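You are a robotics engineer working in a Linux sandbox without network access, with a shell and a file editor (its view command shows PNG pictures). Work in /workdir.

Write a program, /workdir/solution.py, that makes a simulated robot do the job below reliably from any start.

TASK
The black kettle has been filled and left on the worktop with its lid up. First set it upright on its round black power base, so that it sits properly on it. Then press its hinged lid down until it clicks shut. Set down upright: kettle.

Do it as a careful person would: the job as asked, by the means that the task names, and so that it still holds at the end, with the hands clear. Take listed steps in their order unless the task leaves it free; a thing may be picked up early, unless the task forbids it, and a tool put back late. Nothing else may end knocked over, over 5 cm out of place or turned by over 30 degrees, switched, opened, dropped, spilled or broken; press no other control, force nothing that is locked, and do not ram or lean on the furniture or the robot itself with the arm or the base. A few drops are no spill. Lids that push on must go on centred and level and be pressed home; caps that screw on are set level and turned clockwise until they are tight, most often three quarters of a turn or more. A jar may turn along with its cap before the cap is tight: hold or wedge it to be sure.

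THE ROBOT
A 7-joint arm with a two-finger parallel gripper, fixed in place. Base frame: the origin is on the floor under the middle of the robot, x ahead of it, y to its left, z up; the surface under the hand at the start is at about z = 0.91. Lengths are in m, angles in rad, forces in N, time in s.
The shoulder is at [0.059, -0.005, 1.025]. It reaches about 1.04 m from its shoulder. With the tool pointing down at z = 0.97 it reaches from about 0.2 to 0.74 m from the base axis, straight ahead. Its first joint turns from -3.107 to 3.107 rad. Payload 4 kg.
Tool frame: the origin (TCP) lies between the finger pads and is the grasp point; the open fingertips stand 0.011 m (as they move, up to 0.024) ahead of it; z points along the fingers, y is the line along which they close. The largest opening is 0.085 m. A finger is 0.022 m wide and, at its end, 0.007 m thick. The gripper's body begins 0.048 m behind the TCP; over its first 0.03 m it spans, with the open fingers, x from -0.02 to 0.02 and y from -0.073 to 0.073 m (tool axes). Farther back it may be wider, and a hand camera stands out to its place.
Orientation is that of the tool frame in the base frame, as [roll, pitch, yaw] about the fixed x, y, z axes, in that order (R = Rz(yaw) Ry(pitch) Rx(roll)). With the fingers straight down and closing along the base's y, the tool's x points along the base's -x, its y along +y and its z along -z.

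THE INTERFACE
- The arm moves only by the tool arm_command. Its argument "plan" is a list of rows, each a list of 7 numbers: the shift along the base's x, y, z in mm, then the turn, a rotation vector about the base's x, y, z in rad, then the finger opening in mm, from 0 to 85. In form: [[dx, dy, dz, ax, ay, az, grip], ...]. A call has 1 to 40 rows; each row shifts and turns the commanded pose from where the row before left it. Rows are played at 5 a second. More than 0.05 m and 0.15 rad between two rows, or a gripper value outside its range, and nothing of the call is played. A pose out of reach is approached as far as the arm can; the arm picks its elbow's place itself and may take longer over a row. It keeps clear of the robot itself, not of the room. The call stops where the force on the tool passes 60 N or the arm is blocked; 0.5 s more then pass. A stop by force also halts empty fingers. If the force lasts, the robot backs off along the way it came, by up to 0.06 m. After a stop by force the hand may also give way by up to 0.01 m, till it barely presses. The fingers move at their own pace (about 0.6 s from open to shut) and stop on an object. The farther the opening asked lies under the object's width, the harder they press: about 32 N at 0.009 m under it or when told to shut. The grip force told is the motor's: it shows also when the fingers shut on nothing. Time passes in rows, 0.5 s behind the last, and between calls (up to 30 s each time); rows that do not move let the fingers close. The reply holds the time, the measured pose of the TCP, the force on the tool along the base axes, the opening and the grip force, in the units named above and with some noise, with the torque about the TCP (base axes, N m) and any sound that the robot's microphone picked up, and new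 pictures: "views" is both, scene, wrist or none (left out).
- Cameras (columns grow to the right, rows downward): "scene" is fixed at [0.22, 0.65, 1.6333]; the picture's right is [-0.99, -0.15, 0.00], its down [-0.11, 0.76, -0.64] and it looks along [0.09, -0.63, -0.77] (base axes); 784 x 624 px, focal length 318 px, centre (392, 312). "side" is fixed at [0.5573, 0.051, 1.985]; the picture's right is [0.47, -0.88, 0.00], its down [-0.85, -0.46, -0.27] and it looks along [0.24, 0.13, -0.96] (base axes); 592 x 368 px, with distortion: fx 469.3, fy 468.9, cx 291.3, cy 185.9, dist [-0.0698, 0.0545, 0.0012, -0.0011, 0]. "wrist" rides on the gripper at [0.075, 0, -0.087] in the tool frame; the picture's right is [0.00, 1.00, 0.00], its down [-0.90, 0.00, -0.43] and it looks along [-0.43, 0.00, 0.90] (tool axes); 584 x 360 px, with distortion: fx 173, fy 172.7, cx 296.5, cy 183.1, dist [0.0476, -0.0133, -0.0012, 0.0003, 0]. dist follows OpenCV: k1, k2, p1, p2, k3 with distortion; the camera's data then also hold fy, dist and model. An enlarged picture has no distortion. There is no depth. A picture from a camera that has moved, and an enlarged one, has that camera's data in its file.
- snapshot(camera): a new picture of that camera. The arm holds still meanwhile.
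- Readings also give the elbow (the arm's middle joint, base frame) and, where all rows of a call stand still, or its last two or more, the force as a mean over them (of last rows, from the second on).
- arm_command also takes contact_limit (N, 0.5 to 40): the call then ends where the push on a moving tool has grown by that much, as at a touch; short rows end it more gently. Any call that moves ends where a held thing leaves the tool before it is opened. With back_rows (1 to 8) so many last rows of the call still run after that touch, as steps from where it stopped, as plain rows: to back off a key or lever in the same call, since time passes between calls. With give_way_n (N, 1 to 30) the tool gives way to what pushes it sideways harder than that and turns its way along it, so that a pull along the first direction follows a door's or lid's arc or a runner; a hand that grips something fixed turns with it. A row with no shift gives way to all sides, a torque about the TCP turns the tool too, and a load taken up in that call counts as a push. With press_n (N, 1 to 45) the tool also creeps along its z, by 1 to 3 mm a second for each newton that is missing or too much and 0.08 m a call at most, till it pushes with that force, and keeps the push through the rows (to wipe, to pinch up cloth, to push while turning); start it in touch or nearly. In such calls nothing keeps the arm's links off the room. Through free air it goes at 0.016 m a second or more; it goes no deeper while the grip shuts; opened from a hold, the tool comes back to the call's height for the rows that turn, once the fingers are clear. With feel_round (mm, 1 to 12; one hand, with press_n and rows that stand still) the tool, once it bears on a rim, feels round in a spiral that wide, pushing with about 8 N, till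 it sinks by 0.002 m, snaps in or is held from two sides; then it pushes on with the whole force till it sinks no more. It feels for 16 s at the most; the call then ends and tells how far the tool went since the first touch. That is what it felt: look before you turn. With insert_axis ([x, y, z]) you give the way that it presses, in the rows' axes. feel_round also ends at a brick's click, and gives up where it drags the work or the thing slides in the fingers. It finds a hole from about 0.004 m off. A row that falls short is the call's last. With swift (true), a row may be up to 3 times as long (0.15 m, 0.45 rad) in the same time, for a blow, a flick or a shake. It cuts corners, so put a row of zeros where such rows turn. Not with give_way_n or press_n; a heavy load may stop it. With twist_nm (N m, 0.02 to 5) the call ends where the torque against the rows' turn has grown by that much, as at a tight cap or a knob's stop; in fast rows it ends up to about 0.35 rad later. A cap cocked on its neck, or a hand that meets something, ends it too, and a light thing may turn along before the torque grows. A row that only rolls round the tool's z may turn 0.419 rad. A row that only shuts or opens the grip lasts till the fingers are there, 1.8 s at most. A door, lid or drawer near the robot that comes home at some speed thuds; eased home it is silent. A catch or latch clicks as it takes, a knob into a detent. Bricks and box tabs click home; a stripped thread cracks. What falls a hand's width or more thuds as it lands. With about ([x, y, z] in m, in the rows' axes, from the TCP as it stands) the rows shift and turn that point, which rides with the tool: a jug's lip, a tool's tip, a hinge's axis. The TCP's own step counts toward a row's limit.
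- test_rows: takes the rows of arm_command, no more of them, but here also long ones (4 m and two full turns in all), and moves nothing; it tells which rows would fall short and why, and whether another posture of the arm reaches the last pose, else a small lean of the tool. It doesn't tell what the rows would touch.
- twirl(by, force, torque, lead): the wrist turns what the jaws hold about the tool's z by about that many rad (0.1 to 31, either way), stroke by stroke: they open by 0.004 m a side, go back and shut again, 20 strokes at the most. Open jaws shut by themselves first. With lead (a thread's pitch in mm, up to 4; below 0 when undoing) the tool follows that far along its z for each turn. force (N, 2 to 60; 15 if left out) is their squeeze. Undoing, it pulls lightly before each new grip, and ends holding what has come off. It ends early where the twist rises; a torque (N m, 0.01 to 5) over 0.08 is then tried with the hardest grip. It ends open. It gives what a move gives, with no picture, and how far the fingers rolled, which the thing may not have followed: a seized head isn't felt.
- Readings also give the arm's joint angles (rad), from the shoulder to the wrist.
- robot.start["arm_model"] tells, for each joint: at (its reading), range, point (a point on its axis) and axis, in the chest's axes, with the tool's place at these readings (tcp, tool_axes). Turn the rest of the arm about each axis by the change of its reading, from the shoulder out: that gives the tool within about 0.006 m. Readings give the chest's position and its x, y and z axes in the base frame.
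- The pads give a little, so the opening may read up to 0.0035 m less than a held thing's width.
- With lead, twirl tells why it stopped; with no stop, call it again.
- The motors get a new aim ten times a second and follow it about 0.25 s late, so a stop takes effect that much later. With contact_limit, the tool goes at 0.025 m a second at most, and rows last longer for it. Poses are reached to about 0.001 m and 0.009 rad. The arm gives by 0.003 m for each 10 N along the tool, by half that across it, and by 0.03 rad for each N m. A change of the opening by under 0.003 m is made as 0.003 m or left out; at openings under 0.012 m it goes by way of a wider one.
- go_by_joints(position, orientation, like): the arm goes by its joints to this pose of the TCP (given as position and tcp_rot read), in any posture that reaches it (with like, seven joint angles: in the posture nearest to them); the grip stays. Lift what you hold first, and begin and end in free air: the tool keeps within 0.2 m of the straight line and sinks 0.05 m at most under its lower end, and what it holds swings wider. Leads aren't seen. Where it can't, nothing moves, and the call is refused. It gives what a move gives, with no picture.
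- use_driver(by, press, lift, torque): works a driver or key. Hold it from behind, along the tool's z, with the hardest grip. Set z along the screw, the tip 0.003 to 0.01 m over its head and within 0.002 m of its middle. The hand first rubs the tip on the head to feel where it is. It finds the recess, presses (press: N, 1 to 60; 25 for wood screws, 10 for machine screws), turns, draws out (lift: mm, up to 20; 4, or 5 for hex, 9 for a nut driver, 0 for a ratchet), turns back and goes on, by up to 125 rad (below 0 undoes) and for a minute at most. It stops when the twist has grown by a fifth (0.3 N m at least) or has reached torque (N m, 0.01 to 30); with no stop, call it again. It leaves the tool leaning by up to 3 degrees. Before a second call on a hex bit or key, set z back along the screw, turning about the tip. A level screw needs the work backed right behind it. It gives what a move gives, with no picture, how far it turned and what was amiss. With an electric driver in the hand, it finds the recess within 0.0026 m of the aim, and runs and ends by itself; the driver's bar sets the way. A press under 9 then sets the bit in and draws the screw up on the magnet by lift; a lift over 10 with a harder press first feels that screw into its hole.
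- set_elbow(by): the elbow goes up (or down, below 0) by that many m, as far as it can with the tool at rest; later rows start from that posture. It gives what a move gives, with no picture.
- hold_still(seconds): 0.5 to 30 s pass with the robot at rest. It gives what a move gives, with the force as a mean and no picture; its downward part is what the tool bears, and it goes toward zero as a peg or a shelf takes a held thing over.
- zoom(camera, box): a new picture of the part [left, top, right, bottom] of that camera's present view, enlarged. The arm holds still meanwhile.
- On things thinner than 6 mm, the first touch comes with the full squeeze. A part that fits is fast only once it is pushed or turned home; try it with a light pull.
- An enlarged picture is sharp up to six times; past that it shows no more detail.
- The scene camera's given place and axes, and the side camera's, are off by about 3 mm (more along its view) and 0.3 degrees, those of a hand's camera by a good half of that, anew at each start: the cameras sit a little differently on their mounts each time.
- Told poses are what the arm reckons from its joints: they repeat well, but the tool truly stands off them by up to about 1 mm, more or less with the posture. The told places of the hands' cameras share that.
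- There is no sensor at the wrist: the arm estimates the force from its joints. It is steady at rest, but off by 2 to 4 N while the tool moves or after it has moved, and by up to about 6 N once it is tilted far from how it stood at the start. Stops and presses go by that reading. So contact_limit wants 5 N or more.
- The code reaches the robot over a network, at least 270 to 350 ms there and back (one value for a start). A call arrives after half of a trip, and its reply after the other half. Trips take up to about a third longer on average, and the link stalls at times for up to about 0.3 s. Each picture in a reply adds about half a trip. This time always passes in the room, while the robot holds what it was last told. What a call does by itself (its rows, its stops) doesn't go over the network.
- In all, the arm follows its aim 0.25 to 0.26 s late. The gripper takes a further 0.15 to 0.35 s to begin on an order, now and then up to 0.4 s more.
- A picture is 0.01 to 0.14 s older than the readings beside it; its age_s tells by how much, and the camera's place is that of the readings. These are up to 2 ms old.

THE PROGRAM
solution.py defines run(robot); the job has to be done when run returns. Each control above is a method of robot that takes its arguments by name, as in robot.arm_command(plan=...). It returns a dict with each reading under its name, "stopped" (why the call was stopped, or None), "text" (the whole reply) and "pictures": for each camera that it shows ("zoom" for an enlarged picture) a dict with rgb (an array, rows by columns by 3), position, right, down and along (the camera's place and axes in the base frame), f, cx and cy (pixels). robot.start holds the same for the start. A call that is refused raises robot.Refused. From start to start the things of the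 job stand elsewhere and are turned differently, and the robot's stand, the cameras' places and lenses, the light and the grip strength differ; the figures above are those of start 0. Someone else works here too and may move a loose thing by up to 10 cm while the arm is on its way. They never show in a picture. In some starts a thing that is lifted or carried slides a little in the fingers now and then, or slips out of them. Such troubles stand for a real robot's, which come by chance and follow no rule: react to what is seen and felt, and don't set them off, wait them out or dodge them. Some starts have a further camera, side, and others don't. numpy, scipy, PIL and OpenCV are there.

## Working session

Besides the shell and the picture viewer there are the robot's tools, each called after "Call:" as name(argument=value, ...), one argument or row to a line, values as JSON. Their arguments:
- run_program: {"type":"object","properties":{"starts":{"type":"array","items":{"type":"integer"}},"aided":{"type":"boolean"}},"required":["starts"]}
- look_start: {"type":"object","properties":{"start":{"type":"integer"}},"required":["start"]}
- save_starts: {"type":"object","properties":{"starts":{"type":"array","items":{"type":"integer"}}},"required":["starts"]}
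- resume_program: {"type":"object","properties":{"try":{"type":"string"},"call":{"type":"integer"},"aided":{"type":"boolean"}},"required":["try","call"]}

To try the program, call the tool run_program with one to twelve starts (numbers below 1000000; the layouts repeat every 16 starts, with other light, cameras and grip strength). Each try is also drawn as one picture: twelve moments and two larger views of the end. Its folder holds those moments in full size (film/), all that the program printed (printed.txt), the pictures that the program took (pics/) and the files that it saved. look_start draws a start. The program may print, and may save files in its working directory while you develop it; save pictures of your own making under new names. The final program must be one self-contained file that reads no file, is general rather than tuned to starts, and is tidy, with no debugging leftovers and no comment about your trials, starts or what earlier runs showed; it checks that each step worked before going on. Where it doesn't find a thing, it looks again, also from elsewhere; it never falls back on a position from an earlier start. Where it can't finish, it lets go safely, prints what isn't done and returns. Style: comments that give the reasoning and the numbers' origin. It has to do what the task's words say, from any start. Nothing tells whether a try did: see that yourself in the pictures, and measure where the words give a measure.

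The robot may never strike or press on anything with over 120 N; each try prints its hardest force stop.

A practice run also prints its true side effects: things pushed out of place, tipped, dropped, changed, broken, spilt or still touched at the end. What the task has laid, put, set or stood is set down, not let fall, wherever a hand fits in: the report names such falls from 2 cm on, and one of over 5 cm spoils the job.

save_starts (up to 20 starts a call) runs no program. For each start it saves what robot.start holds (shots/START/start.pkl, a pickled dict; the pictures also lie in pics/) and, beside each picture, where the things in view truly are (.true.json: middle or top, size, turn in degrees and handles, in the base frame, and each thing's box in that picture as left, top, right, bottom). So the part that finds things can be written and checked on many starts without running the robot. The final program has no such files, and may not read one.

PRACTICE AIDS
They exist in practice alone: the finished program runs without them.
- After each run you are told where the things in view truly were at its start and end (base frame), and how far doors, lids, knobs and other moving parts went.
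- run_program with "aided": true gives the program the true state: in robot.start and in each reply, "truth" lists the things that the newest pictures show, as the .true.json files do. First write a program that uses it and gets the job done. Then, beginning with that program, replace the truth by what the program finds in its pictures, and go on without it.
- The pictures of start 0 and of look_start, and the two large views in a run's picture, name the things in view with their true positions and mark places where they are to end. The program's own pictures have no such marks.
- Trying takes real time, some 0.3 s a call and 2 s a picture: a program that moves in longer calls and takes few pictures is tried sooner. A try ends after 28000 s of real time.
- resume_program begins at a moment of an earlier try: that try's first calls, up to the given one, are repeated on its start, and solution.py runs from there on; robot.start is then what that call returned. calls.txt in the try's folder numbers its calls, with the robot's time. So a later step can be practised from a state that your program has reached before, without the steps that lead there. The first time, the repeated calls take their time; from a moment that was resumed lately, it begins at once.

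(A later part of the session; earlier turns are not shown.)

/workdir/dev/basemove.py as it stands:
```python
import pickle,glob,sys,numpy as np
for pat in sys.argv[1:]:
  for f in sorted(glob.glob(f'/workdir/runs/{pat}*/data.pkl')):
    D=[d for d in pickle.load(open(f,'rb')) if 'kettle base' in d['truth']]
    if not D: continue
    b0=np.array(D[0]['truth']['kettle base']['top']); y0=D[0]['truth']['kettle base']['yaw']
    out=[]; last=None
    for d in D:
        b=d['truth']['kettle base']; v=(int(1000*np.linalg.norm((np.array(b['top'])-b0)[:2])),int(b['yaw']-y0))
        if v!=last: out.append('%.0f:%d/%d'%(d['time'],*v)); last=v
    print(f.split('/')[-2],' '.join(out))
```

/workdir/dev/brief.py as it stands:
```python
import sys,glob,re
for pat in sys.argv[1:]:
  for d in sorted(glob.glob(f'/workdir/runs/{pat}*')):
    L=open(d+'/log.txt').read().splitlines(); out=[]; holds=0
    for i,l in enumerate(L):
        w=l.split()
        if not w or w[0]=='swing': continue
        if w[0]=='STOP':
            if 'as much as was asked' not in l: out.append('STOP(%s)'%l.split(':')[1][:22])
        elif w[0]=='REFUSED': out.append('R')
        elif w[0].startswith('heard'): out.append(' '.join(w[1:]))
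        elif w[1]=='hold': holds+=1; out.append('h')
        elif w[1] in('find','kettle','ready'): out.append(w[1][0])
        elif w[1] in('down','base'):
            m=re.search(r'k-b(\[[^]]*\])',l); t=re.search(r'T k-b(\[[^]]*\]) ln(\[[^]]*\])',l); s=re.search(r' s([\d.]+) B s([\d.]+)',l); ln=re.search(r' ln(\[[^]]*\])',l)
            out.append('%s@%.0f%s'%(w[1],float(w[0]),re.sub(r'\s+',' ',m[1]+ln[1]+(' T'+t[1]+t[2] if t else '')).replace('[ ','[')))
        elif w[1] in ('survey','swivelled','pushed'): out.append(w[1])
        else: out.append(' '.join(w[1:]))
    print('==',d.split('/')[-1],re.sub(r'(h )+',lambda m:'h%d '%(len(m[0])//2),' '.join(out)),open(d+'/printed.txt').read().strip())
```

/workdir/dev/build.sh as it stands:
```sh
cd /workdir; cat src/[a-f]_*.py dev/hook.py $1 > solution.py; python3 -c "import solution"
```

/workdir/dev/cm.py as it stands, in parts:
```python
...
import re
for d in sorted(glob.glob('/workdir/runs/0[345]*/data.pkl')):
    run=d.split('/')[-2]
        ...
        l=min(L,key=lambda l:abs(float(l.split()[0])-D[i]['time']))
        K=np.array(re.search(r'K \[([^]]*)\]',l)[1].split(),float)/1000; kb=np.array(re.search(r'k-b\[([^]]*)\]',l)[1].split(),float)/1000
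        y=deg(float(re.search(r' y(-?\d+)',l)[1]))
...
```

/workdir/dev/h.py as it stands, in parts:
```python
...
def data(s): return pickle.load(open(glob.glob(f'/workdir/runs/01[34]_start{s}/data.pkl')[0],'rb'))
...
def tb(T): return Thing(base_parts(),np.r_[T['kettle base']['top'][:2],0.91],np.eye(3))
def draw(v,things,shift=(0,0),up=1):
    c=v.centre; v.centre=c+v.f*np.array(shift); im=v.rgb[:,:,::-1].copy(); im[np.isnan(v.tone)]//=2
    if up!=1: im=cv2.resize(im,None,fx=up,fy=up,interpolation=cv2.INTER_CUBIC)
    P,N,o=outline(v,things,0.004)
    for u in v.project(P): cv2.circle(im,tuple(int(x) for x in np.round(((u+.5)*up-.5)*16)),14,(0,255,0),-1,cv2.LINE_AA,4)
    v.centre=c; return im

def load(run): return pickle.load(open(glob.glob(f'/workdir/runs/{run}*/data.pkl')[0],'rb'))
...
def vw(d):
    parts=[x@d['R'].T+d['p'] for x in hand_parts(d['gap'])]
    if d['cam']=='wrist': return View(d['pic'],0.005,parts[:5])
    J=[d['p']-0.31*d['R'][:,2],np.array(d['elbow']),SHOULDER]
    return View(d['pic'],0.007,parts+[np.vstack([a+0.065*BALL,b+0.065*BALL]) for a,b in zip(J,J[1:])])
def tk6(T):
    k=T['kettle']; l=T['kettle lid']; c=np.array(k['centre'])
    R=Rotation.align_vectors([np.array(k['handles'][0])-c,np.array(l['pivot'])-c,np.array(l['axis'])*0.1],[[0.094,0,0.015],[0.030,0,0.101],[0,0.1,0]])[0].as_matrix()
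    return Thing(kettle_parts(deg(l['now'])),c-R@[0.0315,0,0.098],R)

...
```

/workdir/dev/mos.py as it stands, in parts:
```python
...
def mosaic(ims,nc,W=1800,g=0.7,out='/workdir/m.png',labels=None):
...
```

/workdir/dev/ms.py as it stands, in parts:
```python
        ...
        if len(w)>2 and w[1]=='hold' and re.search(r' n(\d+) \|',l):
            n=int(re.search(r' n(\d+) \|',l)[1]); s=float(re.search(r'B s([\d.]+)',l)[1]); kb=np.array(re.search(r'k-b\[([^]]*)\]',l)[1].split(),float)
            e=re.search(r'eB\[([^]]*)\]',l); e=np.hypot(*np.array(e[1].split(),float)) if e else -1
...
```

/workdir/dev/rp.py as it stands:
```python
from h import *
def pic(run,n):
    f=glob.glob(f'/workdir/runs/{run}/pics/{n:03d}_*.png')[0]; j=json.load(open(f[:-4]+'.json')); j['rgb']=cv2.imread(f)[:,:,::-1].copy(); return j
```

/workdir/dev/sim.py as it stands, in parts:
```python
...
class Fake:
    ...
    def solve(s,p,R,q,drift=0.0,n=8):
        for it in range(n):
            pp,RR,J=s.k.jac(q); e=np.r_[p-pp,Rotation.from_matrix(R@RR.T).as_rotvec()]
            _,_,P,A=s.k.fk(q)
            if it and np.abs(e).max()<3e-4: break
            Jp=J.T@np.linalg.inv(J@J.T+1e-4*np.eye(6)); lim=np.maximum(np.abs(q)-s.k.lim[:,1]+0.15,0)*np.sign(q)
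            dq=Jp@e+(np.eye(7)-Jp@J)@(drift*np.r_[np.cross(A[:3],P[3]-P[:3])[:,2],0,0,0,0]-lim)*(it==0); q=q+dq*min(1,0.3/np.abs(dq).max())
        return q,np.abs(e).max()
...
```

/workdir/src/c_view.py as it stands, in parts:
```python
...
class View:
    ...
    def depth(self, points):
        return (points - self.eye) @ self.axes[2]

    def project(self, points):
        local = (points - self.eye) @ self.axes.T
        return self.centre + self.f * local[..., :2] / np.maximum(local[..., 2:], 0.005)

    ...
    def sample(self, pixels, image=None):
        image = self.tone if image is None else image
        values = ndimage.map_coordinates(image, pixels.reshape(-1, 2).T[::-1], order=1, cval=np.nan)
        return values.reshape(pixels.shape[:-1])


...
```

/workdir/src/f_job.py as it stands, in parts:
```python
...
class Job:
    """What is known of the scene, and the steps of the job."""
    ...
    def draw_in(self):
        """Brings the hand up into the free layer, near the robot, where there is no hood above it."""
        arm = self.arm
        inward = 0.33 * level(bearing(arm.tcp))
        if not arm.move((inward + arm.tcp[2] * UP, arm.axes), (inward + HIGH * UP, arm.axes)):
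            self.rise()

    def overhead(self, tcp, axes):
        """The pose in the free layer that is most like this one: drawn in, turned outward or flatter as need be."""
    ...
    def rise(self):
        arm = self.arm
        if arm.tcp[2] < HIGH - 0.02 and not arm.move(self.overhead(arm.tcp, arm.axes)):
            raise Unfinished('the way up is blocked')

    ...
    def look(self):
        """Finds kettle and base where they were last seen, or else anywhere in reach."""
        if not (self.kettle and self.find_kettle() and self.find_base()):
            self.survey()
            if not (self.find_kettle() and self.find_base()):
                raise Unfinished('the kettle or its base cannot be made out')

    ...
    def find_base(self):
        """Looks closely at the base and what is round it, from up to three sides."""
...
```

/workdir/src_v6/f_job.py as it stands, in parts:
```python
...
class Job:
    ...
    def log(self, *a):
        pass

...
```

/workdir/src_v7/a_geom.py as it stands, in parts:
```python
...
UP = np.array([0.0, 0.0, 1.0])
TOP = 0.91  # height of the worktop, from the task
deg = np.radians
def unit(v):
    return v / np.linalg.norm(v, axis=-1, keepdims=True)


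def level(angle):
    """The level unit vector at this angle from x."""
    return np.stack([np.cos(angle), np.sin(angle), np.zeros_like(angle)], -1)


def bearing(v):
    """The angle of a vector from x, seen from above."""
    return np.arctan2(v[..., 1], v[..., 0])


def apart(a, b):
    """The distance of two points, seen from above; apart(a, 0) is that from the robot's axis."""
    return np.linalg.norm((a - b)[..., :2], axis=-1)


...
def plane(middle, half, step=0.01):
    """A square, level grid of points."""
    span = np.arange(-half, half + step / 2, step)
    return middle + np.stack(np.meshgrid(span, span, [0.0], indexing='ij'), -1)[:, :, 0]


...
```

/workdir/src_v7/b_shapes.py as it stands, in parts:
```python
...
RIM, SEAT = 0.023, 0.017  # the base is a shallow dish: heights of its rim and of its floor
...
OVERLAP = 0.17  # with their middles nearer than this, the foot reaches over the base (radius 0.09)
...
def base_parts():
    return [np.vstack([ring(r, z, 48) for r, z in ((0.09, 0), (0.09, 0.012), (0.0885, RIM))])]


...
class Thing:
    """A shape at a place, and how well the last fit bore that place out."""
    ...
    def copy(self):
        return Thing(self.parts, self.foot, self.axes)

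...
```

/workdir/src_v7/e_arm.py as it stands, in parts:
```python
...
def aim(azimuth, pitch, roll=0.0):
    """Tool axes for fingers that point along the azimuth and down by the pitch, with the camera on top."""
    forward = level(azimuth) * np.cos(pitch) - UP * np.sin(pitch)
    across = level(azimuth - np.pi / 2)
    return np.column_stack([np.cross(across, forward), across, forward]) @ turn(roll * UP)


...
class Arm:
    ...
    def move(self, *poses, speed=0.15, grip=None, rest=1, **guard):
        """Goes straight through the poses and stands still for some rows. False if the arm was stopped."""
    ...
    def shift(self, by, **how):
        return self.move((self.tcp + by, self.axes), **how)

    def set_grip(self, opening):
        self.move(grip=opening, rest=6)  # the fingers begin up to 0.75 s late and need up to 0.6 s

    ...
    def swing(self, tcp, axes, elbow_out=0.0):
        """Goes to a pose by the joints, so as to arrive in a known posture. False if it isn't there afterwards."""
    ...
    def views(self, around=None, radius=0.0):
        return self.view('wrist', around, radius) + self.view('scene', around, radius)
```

```bash
cd /workdir && python3 dev/brief.py 054_start224; grep -v swing runs/054_start224/log.txt | sed 's/ q\[.*//; s/  */ /g; s/K \[[^]]*\] //; s/ | F.*//; s/lid82//' | cut -c1-170 | awk '($1>95 && $1<160) || ($1>305 && $1<365)'
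```

```text
== 054_start224 survey f k base@23[-38 364 0][0. -0.] T[-37 363 0][0.1 0.3] route [-162.0, 132.0, 115.0] [-46.0, 37.0, 115.0] [16.0, 17.0, 115.0] 1.0 r h23 down@132[15 3 21][1.2 1.9] T[26 -6 25][2.5 4. ] f k base@155[24 -4 23][2.4 4.7] T[26 -5 24][2.5 5.2] route [-162.0, 133.0, 105.0] [-46.0, 38.0, 105.0] 0.0 r h6 down@221[-151 144 0][0.4 1. ] T[-153 140 1][0.5 1.2] f k base@240[-154 142 0][0. -0.] T[-153 140 0][0.1 0.1] route [-160.0, 135.0, 124.0] [-45.0, 38.0, 124.0] [16.0, 17.0, 124.0] 1.0 r h20 down@335[-5 1 21][0.2 -0.2] T[-7 -2 22][0.6 0.4] f k base@361[-7 0 19][0.4 2.8] T[-6 0 20][0.1 2.8] r pushed click 395.6 press 10.0 -1.39 [4.5, -2.1, 9.4] 1.0 f k base@417[-6 1 18][0.1 3. ] T[-5 0 20][-0.2 3.4] Not quite done: the kettle is in the middle of its base and its lid has clicked shut, but it leans by 3 degrees; something on the seat could not be cleared.
 97.4 hold y116 ln[-0.1 0. ] s0.68 B s0.15 k-b[-64 52 27] | eK[ 2 -3 2] ey1.0 eB[9 0] T k-b[-57 55 25] ln[-0.9 0.1] by8  n4
100.2 hold y116 ln[0.1 0.1] s0.70 B s0.43 k-b[-42 42 28] | eK[ 2 -3 2] ey0.9 eB[ 6 -1] T k-b[-39 44 26] ln[-0.8 0.3] by8  n20
102.8 hold y116 ln[0. 0.1] s0.62 B s0.71 k-b[-27 39 26] | eK[ 4 -2 2] ey1.1 eB[ 6 -4] T k-b[-25 38 25] ln[-0.7 -0.1] by8  n36
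106.1 hold y116 ln[-0.2 0.1] s0.58 B s0.74 k-b[-13 34 28] | eK[ 1 -3 2] ey0.1 eB[ 6 -5] T k-b[-8 32 26] ln[-0.8 0.4] by8  n47
108.7 hold y115 ln[-0. -0.2] s0.65 B s0.76 k-b[-2 28 27] | eK[ 1 -3 2] ey0.1 eB[ 5 -6] T k-b[ 3 24 26] ln[-0.7 0. ] by8  n51
111.5 hold y111 ln[ 1. -0.7] s0.53 B s0.62 k-b[-8 8 26] | eK[ 1 -1 1] ey-0.5 eB[10 -9] T k-b[ 2 1 26] ln[ 1.1 -0.7] by-10  n58
114.5 hold y105 ln[0.4 0.7] s0.57 B s0.67 k-b[-5 3 28] | eK[ 0 -4 2] ey-0.4 eB[12 -9] T k-b[ 7 -2 26] ln[-0.4 1.1] by-15  n59
118.5 hold y99 ln[-0.4 0.9] s0.42 B s0.69 k-b[-3 0 24] | eK[-4 -1 -1] ey-0.4 eB[11 -9] T k-b[13 -7 25] ln[0.2 3.2] by-20  n59
122.5 hold y94 ln[-0.8 1.5] s0.48 B s0.65 k-b[ 6 0 24] | eK[-3 -1 -1] ey0.1 eB[12 -8] T k-b[20 -8 25] ln[-0.5 3.4] by-16  n61
125.6 hold y97 ln[0.1 1.5] s0.54 B s0.59 k-b[13 8 26] | eK[ 0 -2 0] ey0.3 eB[12 -8] T k-b[25 2 26] ln[-0.1 2.5] by-2  n64
128.2 hold y101 ln[-0.1 1.7] s0.60 B s0.63 k-b[14 5 27] | eK[ 1 -3 0] ey-0.0 eB[13 -8] T k-b[25 -1 27] ln[-0.3 2.1] by6  n63
131.9 down y101 ln[1.2 1.9] s0.60 B s0.63 k-b[15 3 21] | eK[ 2 1 -4] ey2.2 eB[14 -8] T k-b[26 -6 25] ln[2.5 4. ] by6 
145.6 find 0.45 0.54 0.38
145.6 kettle y98 ln[2.5 4.5] s0.45 B s0.63 k-b[14 2 23] | eK[ 2 -1 -1] ey0.0 eB[14 -8] T k-b[26 -5 24] ln[2.5 5.2] by6 
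154.8 base y98 ln[2.4 4.7] s0.51 B s0.73 k-b[24 -4 23] | eK[ 3 -3 -1] ey0.1 eB[ 4 -4] T k-b[26 -5 24] ln[2.5 5.2] by6 
154.8 route [-162.0, 133.0, 105.0] [-46.0, 38.0, 105.0] 0.0
307.5 hold y124 ln[-0.7 0.1] s0.70 B s0.73 k-b[-32 35 27] | eK[ 1 -2 -1] ey-0.2 eB[ 3 -5] T k-b[-29 33 28] ln[-0.7 0.6] by18  n56
310.3 hold y125 ln[ 0.2 -0.1] s0.65 B s0.79 k-b[-14 29 26] | eK[ 1 -1 -1] ey-0.2 eB[ 3 -5] T k-b[-12 25 27] ln[0.2 0.1] by18  n51
313.1 hold y125 ln[ 0.3 -0.2] s0.74 B s0.79 k-b[ 1 23 27] | eK[ 1 -2 -1] ey-0.1 eB[ 3 -5] T k-b[ 2 19 28] ln[0.2 0.1] by18  n55
315.9 hold y124 ln[0.7 0.1] s0.77 B s0.77 k-b[16 16 29] | eK[ 1 -3 0] ey-0.2 eB[ 4 -4] T k-b[19 14 29] ln[0.5 0.5] by18  n59
319.7 hold y120 ln[0.1 1.8] s0.71 B s0.73 k-b[18 13 28] | eK[ 1 -2 0] ey-0.6 eB[ 4 -5] T k-b[21 11 28] ln[0.1 2.3] by16  n61
322.9 hold y114 ln[0.4 1.7] s0.59 B s0.78 k-b[13 4 27] | eK[ 0 -2 -2] ey-0.6 eB[ 4 -5] T k-b[17 1 29] ln[0.8 2.3] by8  n63
326.1 hold y107 ln[0.4 0. ] s0.67 B s0.76 k-b[ 3 -4 28] | eK[ 1 -2 0] ey0.1 eB[ 4 -4] T k-b[ 6 -6 28] ln[0.2 0.6] by8  n61
329.1 hold y99 ln[-0. -0.7] s0.66 B s0.72 k-b[-6 -5 27] | eK[ 2 -3 2] ey-0.0 eB[ 3 -5] T k-b[-5 -7 26] ln[-0.9 -1. ] by10  n57
331.7 hold y96 ln[-0.3 -0.7] s0.68 B s0.73 k-b[-6 0 26] | eK[ 4 -4 1] ey0.0 eB[ 4 -4] T k-b[-5 0 25] ln[-1.3 -1.5] by11  n57
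335.0 down y97 ln[ 0.2 -0.2] s0.68 B s0.73 k-b[-5 1 21] | eK[ 5 0 -2] ey1.6 eB[ 3 -4] T k-b[-7 -2 22] ln[0.6 0.4] by11 
352.8 find 0.49 0.61 0.4
352.8 kettle y94 ln[0.3 2.6] s0.49 B s0.73 k-b[-7 0 19] | eK[ 3 -3 -2] ey-0.2 eB[ 4 -3] T k-b[-6 0 20] ln[0.1 2.8] by11 
361.4 base y94 ln[0.4 2.8] s0.54 B s0.75 k-b[-7 0 19] | eK[ 3 -4 -1] ey-0.3 eB[ 4 -4] T k-b[-6 0 20] ln[0.1 2.8] by11 
```

```bash
cd /workdir/dev && python3 - <<'E'
from h import *
D=load('054_start224'); ims=[];labs=[]
for d in D:
    if d['cam']=='scene' and any(abs(d['time']-t)<0.3 for t in (106.1,111.5,118.5,128.2,313.1,329.1)):
        v=vw(d); v.centre=v.centre+v.f*d['skew']; T=d['truth']; k=tk6(T); b=tb(T)
        print(d['time'],T['kettle base'])
        im=draw(v,[k,b]); c=v.project(b.foot).astype(int); r=int(0.15*v.f/v.depth(b.foot))
        ims.append(im[max(0,c[1]-r):c[1]+r,max(0,c[0]-r):c[0]+r]); labs.append('%.0f'%d['time'])
mosaic(ims,3,labels=labs,g=0.55)
E
```

```text
106.1 {'name': 'kettle base', 'top': [0.839, -0.141, 0.928], 'size': [0.179, 0.179, 0.023], 'yaw': 8.0, 'centre': [0.839, -0.141, 0.922], 'tilt': 1, 'foot_top_z': [0.909, 0.936]}
111.5 {'name': 'kettle base', 'top': [0.848, -0.13, 0.93], 'size': [0.179, 0.179, 0.023], 'yaw': -10.0, 'centre': [0.848, -0.13, 0.925], 'tilt': 2, 'foot_top_z': [0.909, 0.94]}
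118.5 {'name': 'kettle base', 'top': [0.852, -0.126, 0.929], 'size': [0.179, 0.179, 0.023], 'yaw': -20.0, 'centre': [0.852, -0.126, 0.924], 'tilt': 2, 'foot_top_z': [0.909, 0.94]}
128.2 {'name': 'kettle base', 'top': [0.844, -0.138, 0.93], 'size': [0.179, 0.179, 0.023], 'yaw': 6.0, 'centre': [0.843, -0.138, 0.925], 'tilt': 3, 'foot_top_z': [0.909, 0.941]}
313.1 {'name': 'kettle base', 'top': [0.841, -0.146, 0.928], 'size': [0.179, 0.179, 0.023], 'yaw': 18.0, 'centre': [0.841, -0.147, 0.923], 'tilt': 1, 'foot_top_z': [0.909, 0.936]}
329.1 {'name': 'kettle base', 'top': [0.843, -0.141, 0.928], 'size': [0.179, 0.179, 0.023], 'yaw': 10.0, 'centre': [0.843, -0.141, 0.923], 'tilt': 1, 'foot_top_z': [0.909, 0.936]}
```

View /workdir/m.png

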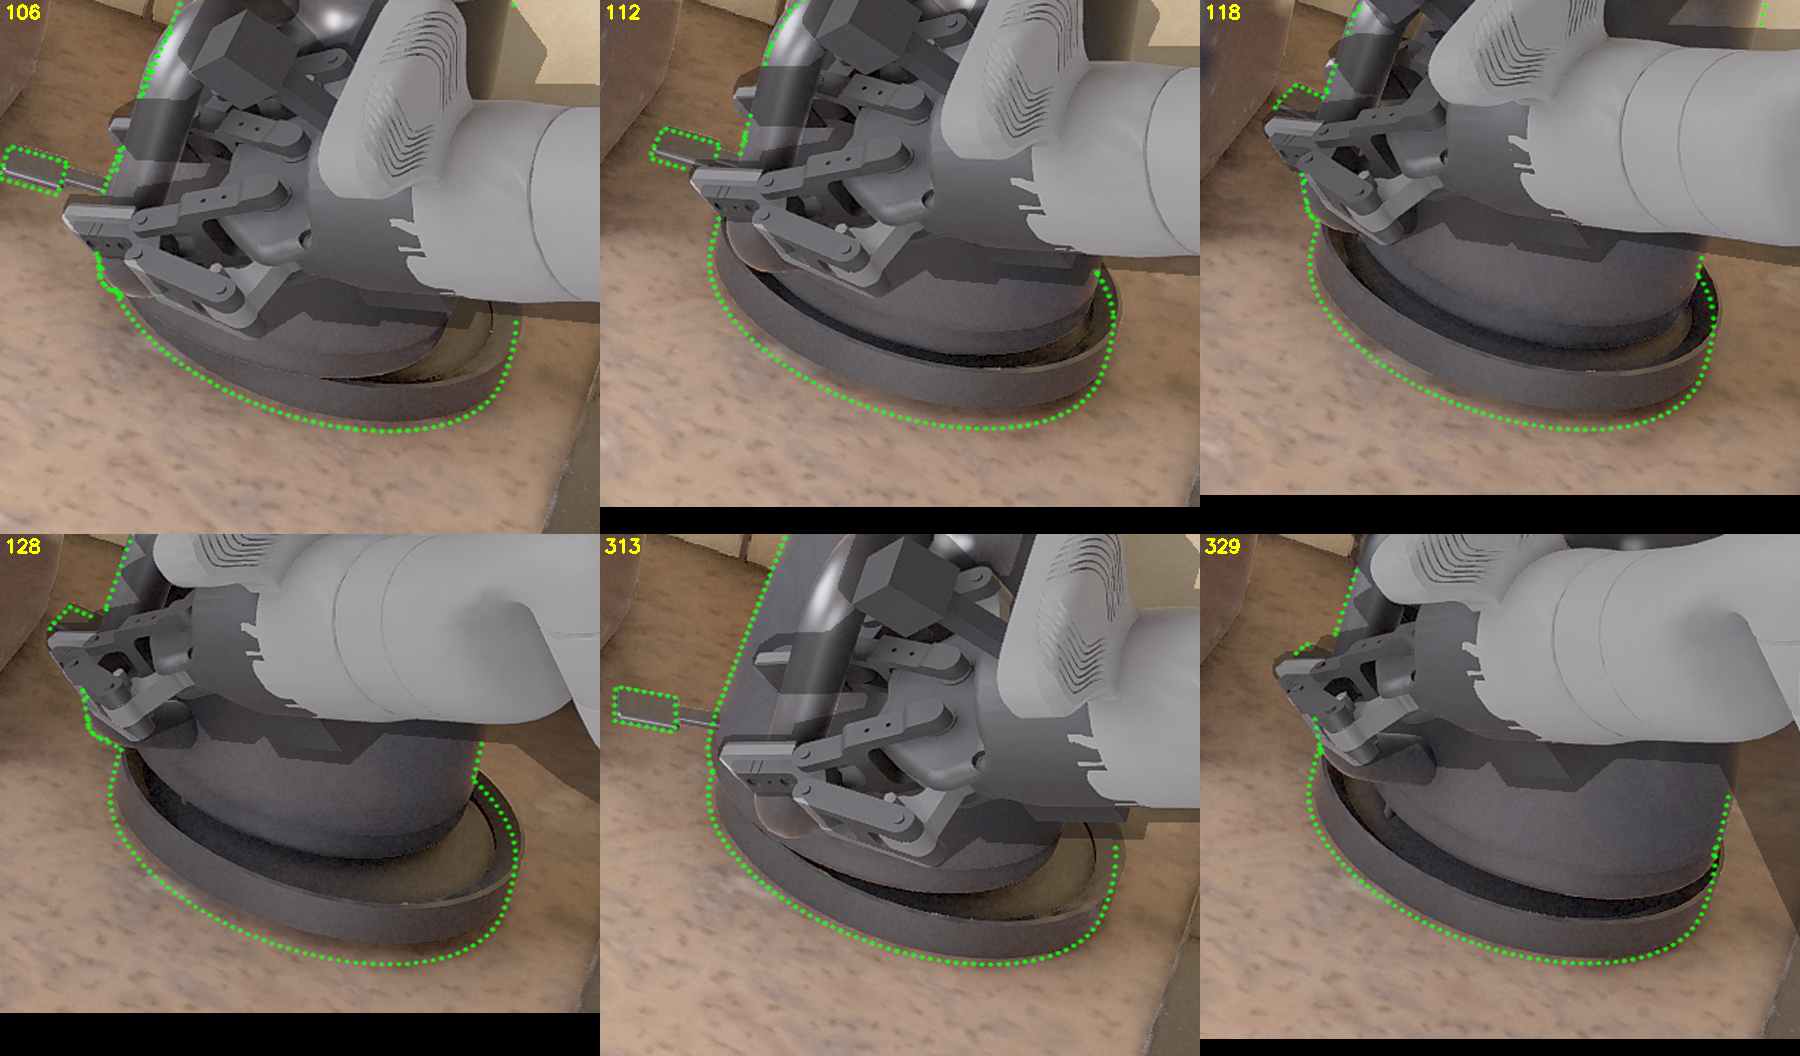

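```bash
cd /workdir/dev && cat > cm3.py <<'E'
from rp import *
import re
def cover(v,b,t):
    grid=plane(b.foot+SEAT*UP,0.07,0.001)
    e=ndimage.gaussian_gradient_magnitude(v.sample(v.project(grid),v.shades[...,1]),1.2); m=(apart(grid,b.foot)<0.06)
    P=grid[m&(e>t)]
    if (m&(e>0.06)).sum()<150: return None
    along=np.linalg.eigh(np.cov(P.T))[1][:,-1]; d=abs((P.mean(0)-b.foot)@np.cross(UP,along))
    return len(np.unique(np.round(P@along*1000))),int(2000*np.sqrt(0.06**2-d**2))
out={}
for d in sorted(glob.glob('/workdir/runs/0[345]*/data.pkl')):
    run=d.split('/')[-2]; lay=int(run.split('start')[1])%16
    if int(run[:3])<35 or lay not in (0,2,13,14): continue
    D=pickle.load(open(d,'rb'))
    L=[l for l in open(d.replace('data.pkl','log.txt')) if len(l.split())>2 and l.split()[1]=='base']
    for n,i in enumerate([k for k,x in enumerate(D) if x.get('tag')=='base']):
        l=min(L,key=lambda l:abs(float(l.split()[0])-D[i]['time']))
        K=np.array(re.search(r'K \[([^]]*)\]',l)[1].split(),float)/1000; kb=np.array(re.search(r'k-b\[([^]]*)\]',l)[1].split(),float)/1000
        if np.hypot(*kb[:2])<OVERLAP or D[i-1]['cam']!='wrist': continue
        b=Thing(base_parts(),np.r_[(K-kb)[:2],TOP],np.eye(3)); c=cover(vw(D[i-1]),b,0.06)
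        if c: out.setdefault(lay,[]).append('%s%s:%d/%d'%(run[:3],"'"*min(n,1),*c))
for k in sorted(out): print(k,*out[k])
E
OMP_NUM_THREADS=2 python3 cm3.py
```

```text
0 036:62/100 036':80/103 039:66/103 039':69/99 039':71/99 042:73/102 042':73/102 054:69/104 054':72/98
2 035:119/119 039:119/119 042:119/119 044:120/119 045:119/119
13 035:120/119 039:119/119 042:118/119 043:119/119 043:111/119 043':106/117 044:115/119 044:120/119 045:120/119 050:120/119 054:119/119
14 035:116/113 039:117/115 044:117/113 044':91/95 044':60/64 045:116/113 045:116/114 045:117/113
```

```bash
cd /workdir/dev && python3 - <<'E'
from h import *
D=load('054_start224'); i=[k for k,x in enumerate(D) if x.get('tag')=='base'][0]
ims=[]
for d in (D[i-1],D[i]):
    im=d['pic']['rgb'][:,:,::-1].copy(); print(im.shape)
    for x in range(0,im.shape[1],50): cv2.line(im,(x,0),(x,6),(0,255,255),1); cv2.putText(im,str(x),(x,18),0,0.35,(0,255,255),1)
    for y in range(0,im.shape[0],50): cv2.line(im,(0,y),(6,y),(0,255,255),1); cv2.putText(im,str(y),(8,y),0,0.35,(0,255,255),1)
    ims.append(im)
mosaic(ims,2,g=0.5)
E
```

```text
(359, 584, 3)
(624, 784, 3)
```

View /workdir/m.png

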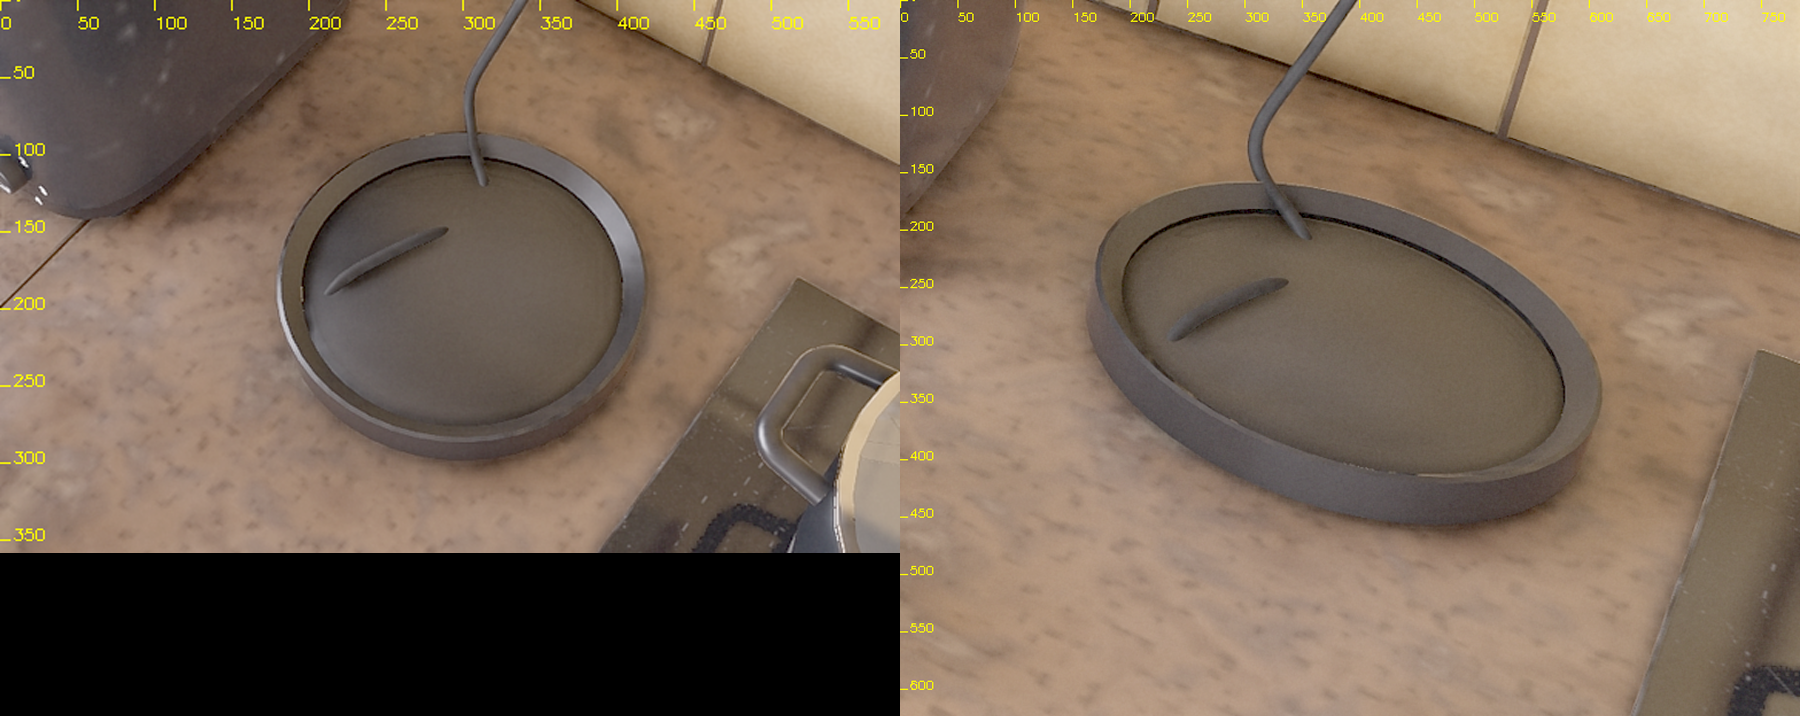

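```bash
cd /workdir/dev && python3 - <<'E'
from h import *
D=load('054_start224'); i=[k for k,x in enumerate(D) if x.get('tag')=='base'][0]
V=[vw(D[i-1]),vw(D[i])]
def tri(*px):
    A=np.zeros((3,3));b=np.zeros(3)
    for v,p in zip(V,px):
        d=unit(np.r_[(np.array(p)-v.centre)/v.f,1]@v.axes); M=np.eye(3)-np.outer(d,d); A+=M;b+=M@v.eye
    return np.linalg.solve(A,b)-[0.841,-0.134,0.91]
for n,a,b in (('kink',(305,62),(308,125)),('dive',(314,120),(355,208)),('hump in',(290,148),(336,246)),('hump out',(212,190),(236,296))): print(n,tri(a,b)*1000)
E
cd /workdir; cat > dev/x_pinch.py <<'E'

def _run(robot):
    job = Job(robot); arm = job.arm
    job.draw_in(); job.look()
    base = job.base; outward = bearing(base.foot)
    kink = base.foot + np.array([0.108, -0.017, 0.04])
    axes = aim(outward, deg(32))
    tcp = kink - 0.014 * axes[:, 2] + 0.004 * UP
    job.rise(); above = job.overhead(tcp, axes)
    arm.swing(*above) or arm.move(above)
    arm.move((tcp - 0.06 * axes[:, 2] + 0.03 * UP, axes), grip=30)
    arm.move((tcp, axes), speed=0.05)
    def peek(tag):
        arm.views(base.foot + 0.03 * UP + 0.03 * level(outward), 0.16); job.log('peek', arm.gap * 1000, arm.reading['force'])
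    peek(0)
    arm.set_grip(3); peek(1)
    for d in ((0, 0, 0.015), (0, 0, 0.015), (0, 0.02, 0), (-0.005, 0.02, 0), (-0.01, 0.02, 0), (-0.015, 0.02, -0.02)):
        arm.shift(np.array(d), speed=0.02, rest=3); peek(2)
    arm.set_grip(25)
    arm.move((arm.tcp - 0.08 * axes[:, 2] + 0.03 * UP, axes), speed=0.05)
    job.rise(); job.find_base()
E
sh dev/build.sh dev/x_pinch.py
```

```text
kink [116.405 -25.688  20.22 ]
dive [ 66.144 -24.838   7.851]
hump in [41.734 -1.598  6.967]
hump out [10.457 63.899  8.89 ]
```

```bash
cd /workdir; sed -i 's/0.108, -0.017, 0.04/0.108, -0.026, 0.038/' dev/x_pinch.py; sh dev/build.sh dev/x_pinch.py
```

```text
(no output)
```

Call:
run_program(
  starts=[224],
  aided=true,
)

```text
start 224: the program ran to its end; ended at 73 s after 46 calls; force stops 0; side effects: none; picture: runs/056_start224/film.png
truly, at the start (base frame, m): kettle middle [0.781, 0.251, 1.008], turned 135.0 degrees; kettle base top [0.841, -0.134, 0.927], turned 0.0 degrees; kettle lid middle [0.765, 0.266, 1.166], turned to 81.9 degrees (shut 0.0, open 82.0); hob power key middle [0.367, -0.063, 0.916], slid to -0.0 (shut 0.0, open 0.002); hob minus key middle [0.339, -0.091, 0.916], slid to -0.0 (shut 0.0, open 0.002); hob plus key middle [0.31, -0.12, 0.916], slid to -0.0 (shut 0.0, open 0.002); pan lid middle [0.438, -0.269, 1.021], turned -135.0 degrees; hob one zone key middle [0.268, -0.162, 0.916], slid to -0.0 (shut 0.0, open 0.002); dryer dial middle [0.371, -0.043, 0.762], turned to 0.0 degrees (shut 0.0, open 300.0); dryer water tank middle [0.671, 0.095, 0.762], slid to 0.0 (shut 0.0, open 0.26); dryer power button middle [0.323, -0.094, 0.795], slid to -0.0 (shut 0.0, open 0.003); saucepan middle [0.422, -0.322, 0.967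], turned -107.0 degrees
truly, at the end (base frame, m): kettle middle [0.781, 0.251, 1.008], turned 135.0 degrees; kettle base top [0.854, -0.123, 0.928], turned 13.0 degrees; kettle lid middle [0.765, 0.266, 1.166], turned to 81.9 degrees (shut 0.0, open 82.0); pan lid middle [0.438, -0.269, 1.021], turned -135.0 degrees; pan lid middle [0.643, -0.325, 1.031], turned -135.0 degrees; saucepan middle [0.422, -0.322, 0.967], turned -107.0 degrees; hob power key middle [0.367, -0.063, 0.916], slid to -0.0 (shut 0.0, open 0.002); stew pan middle [0.643, -0.325, 0.964], turned -135.0 degrees; hob minus key middle [0.339, -0.091, 0.916], slid to -0.0 (shut 0.0, open 0.002); hob plus key middle [0.31, -0.12, 0.916], slid to -0.0 (shut 0.0, open 0.002)
truly, parts that move: kettle lid turns from 0 (shut) to 82 (open) degrees: 81.9 at the start, 81.9 to 81.9 on the way, 81.9 at the end; hob power key slides from 0 (shut) to 2 (open) mm: -0 at the start, -0 to -0 on the way, -0 at the end; hob minus key slides from 0 (shut) to 2 (open) mm: -0 at the start, -0 to -0 on the way, -0 at the end; hob plus key slides from 0 (shut) to 2 (open) mm: -0 at the start, -0 to -0 on the way, -0 at the end; hob one zone key slides from 0 (shut) to 2 (open) mm: -0 at the start, -0 to -0 on the way, -0 at the end; dryer dial turns from 0 (shut) to 300 (open) degrees: 0 at the start, 0 to 0 on the way, 0 at the end; dryer water tank slides from 0 (shut) to 260 (open) mm: 0 at the start, 0 to 0 on the way, 0 at the end; dryer power button slides from 0 (shut) to 3 (open) mm: -0 at the start, -0 to -0 on the way, -0 at the end
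```

```bash
cd /workdir; cp final_v2.py solution.py; grep -h "peek\|STOP" runs/056_start224/log.txt | cut -c1-120; python3 dev/basemove.py 056; cd dev; python3 - <<'E'
from h import *
D=load('056_start224'); S=[d for d in D if d['cam']=='scene' and d.get('tag')=='peek']+[D[-2],D[-1]]
print([d['truth']['kettle base'].get('tilt') for d in S])
mosaic([d['pic']['rgb'][:,:,::-1].copy() for d in S],4,labels=['%.0f'%d['time'] for d in S],g=0.55)
E
```

```text
 33.0 peek      30.5 [4.1, 0.9, -3.4]
 36.6 peek      4.8 [3.2, 1.7, -2.7]
 39.8 peek      4.8 [5.4, 1.3, -7.4]
 43.0 peek      4.8 [3.5, 3.7, -8.2]
 46.3 peek      4.8 [2.7, 0.7, -5.7]
 49.9 peek      4.8 [4.9, -0.3, -3.9]
 53.5 peek      5.3 [6.5, -2.9, -2.0]
 57.6 peek      5.3 [11.7, -14.6, 11.0]
056_start224 13:0/0 33:2/2 37:4/-4 37:4/-5 40:14/-3 40:16/-3 43:24/-3 46:23/6 50:23/16 54:24/24 58:22/26 71:17/13
[1, 1, 1, 8, 7, 6, 7, 6, 1, 1]
```

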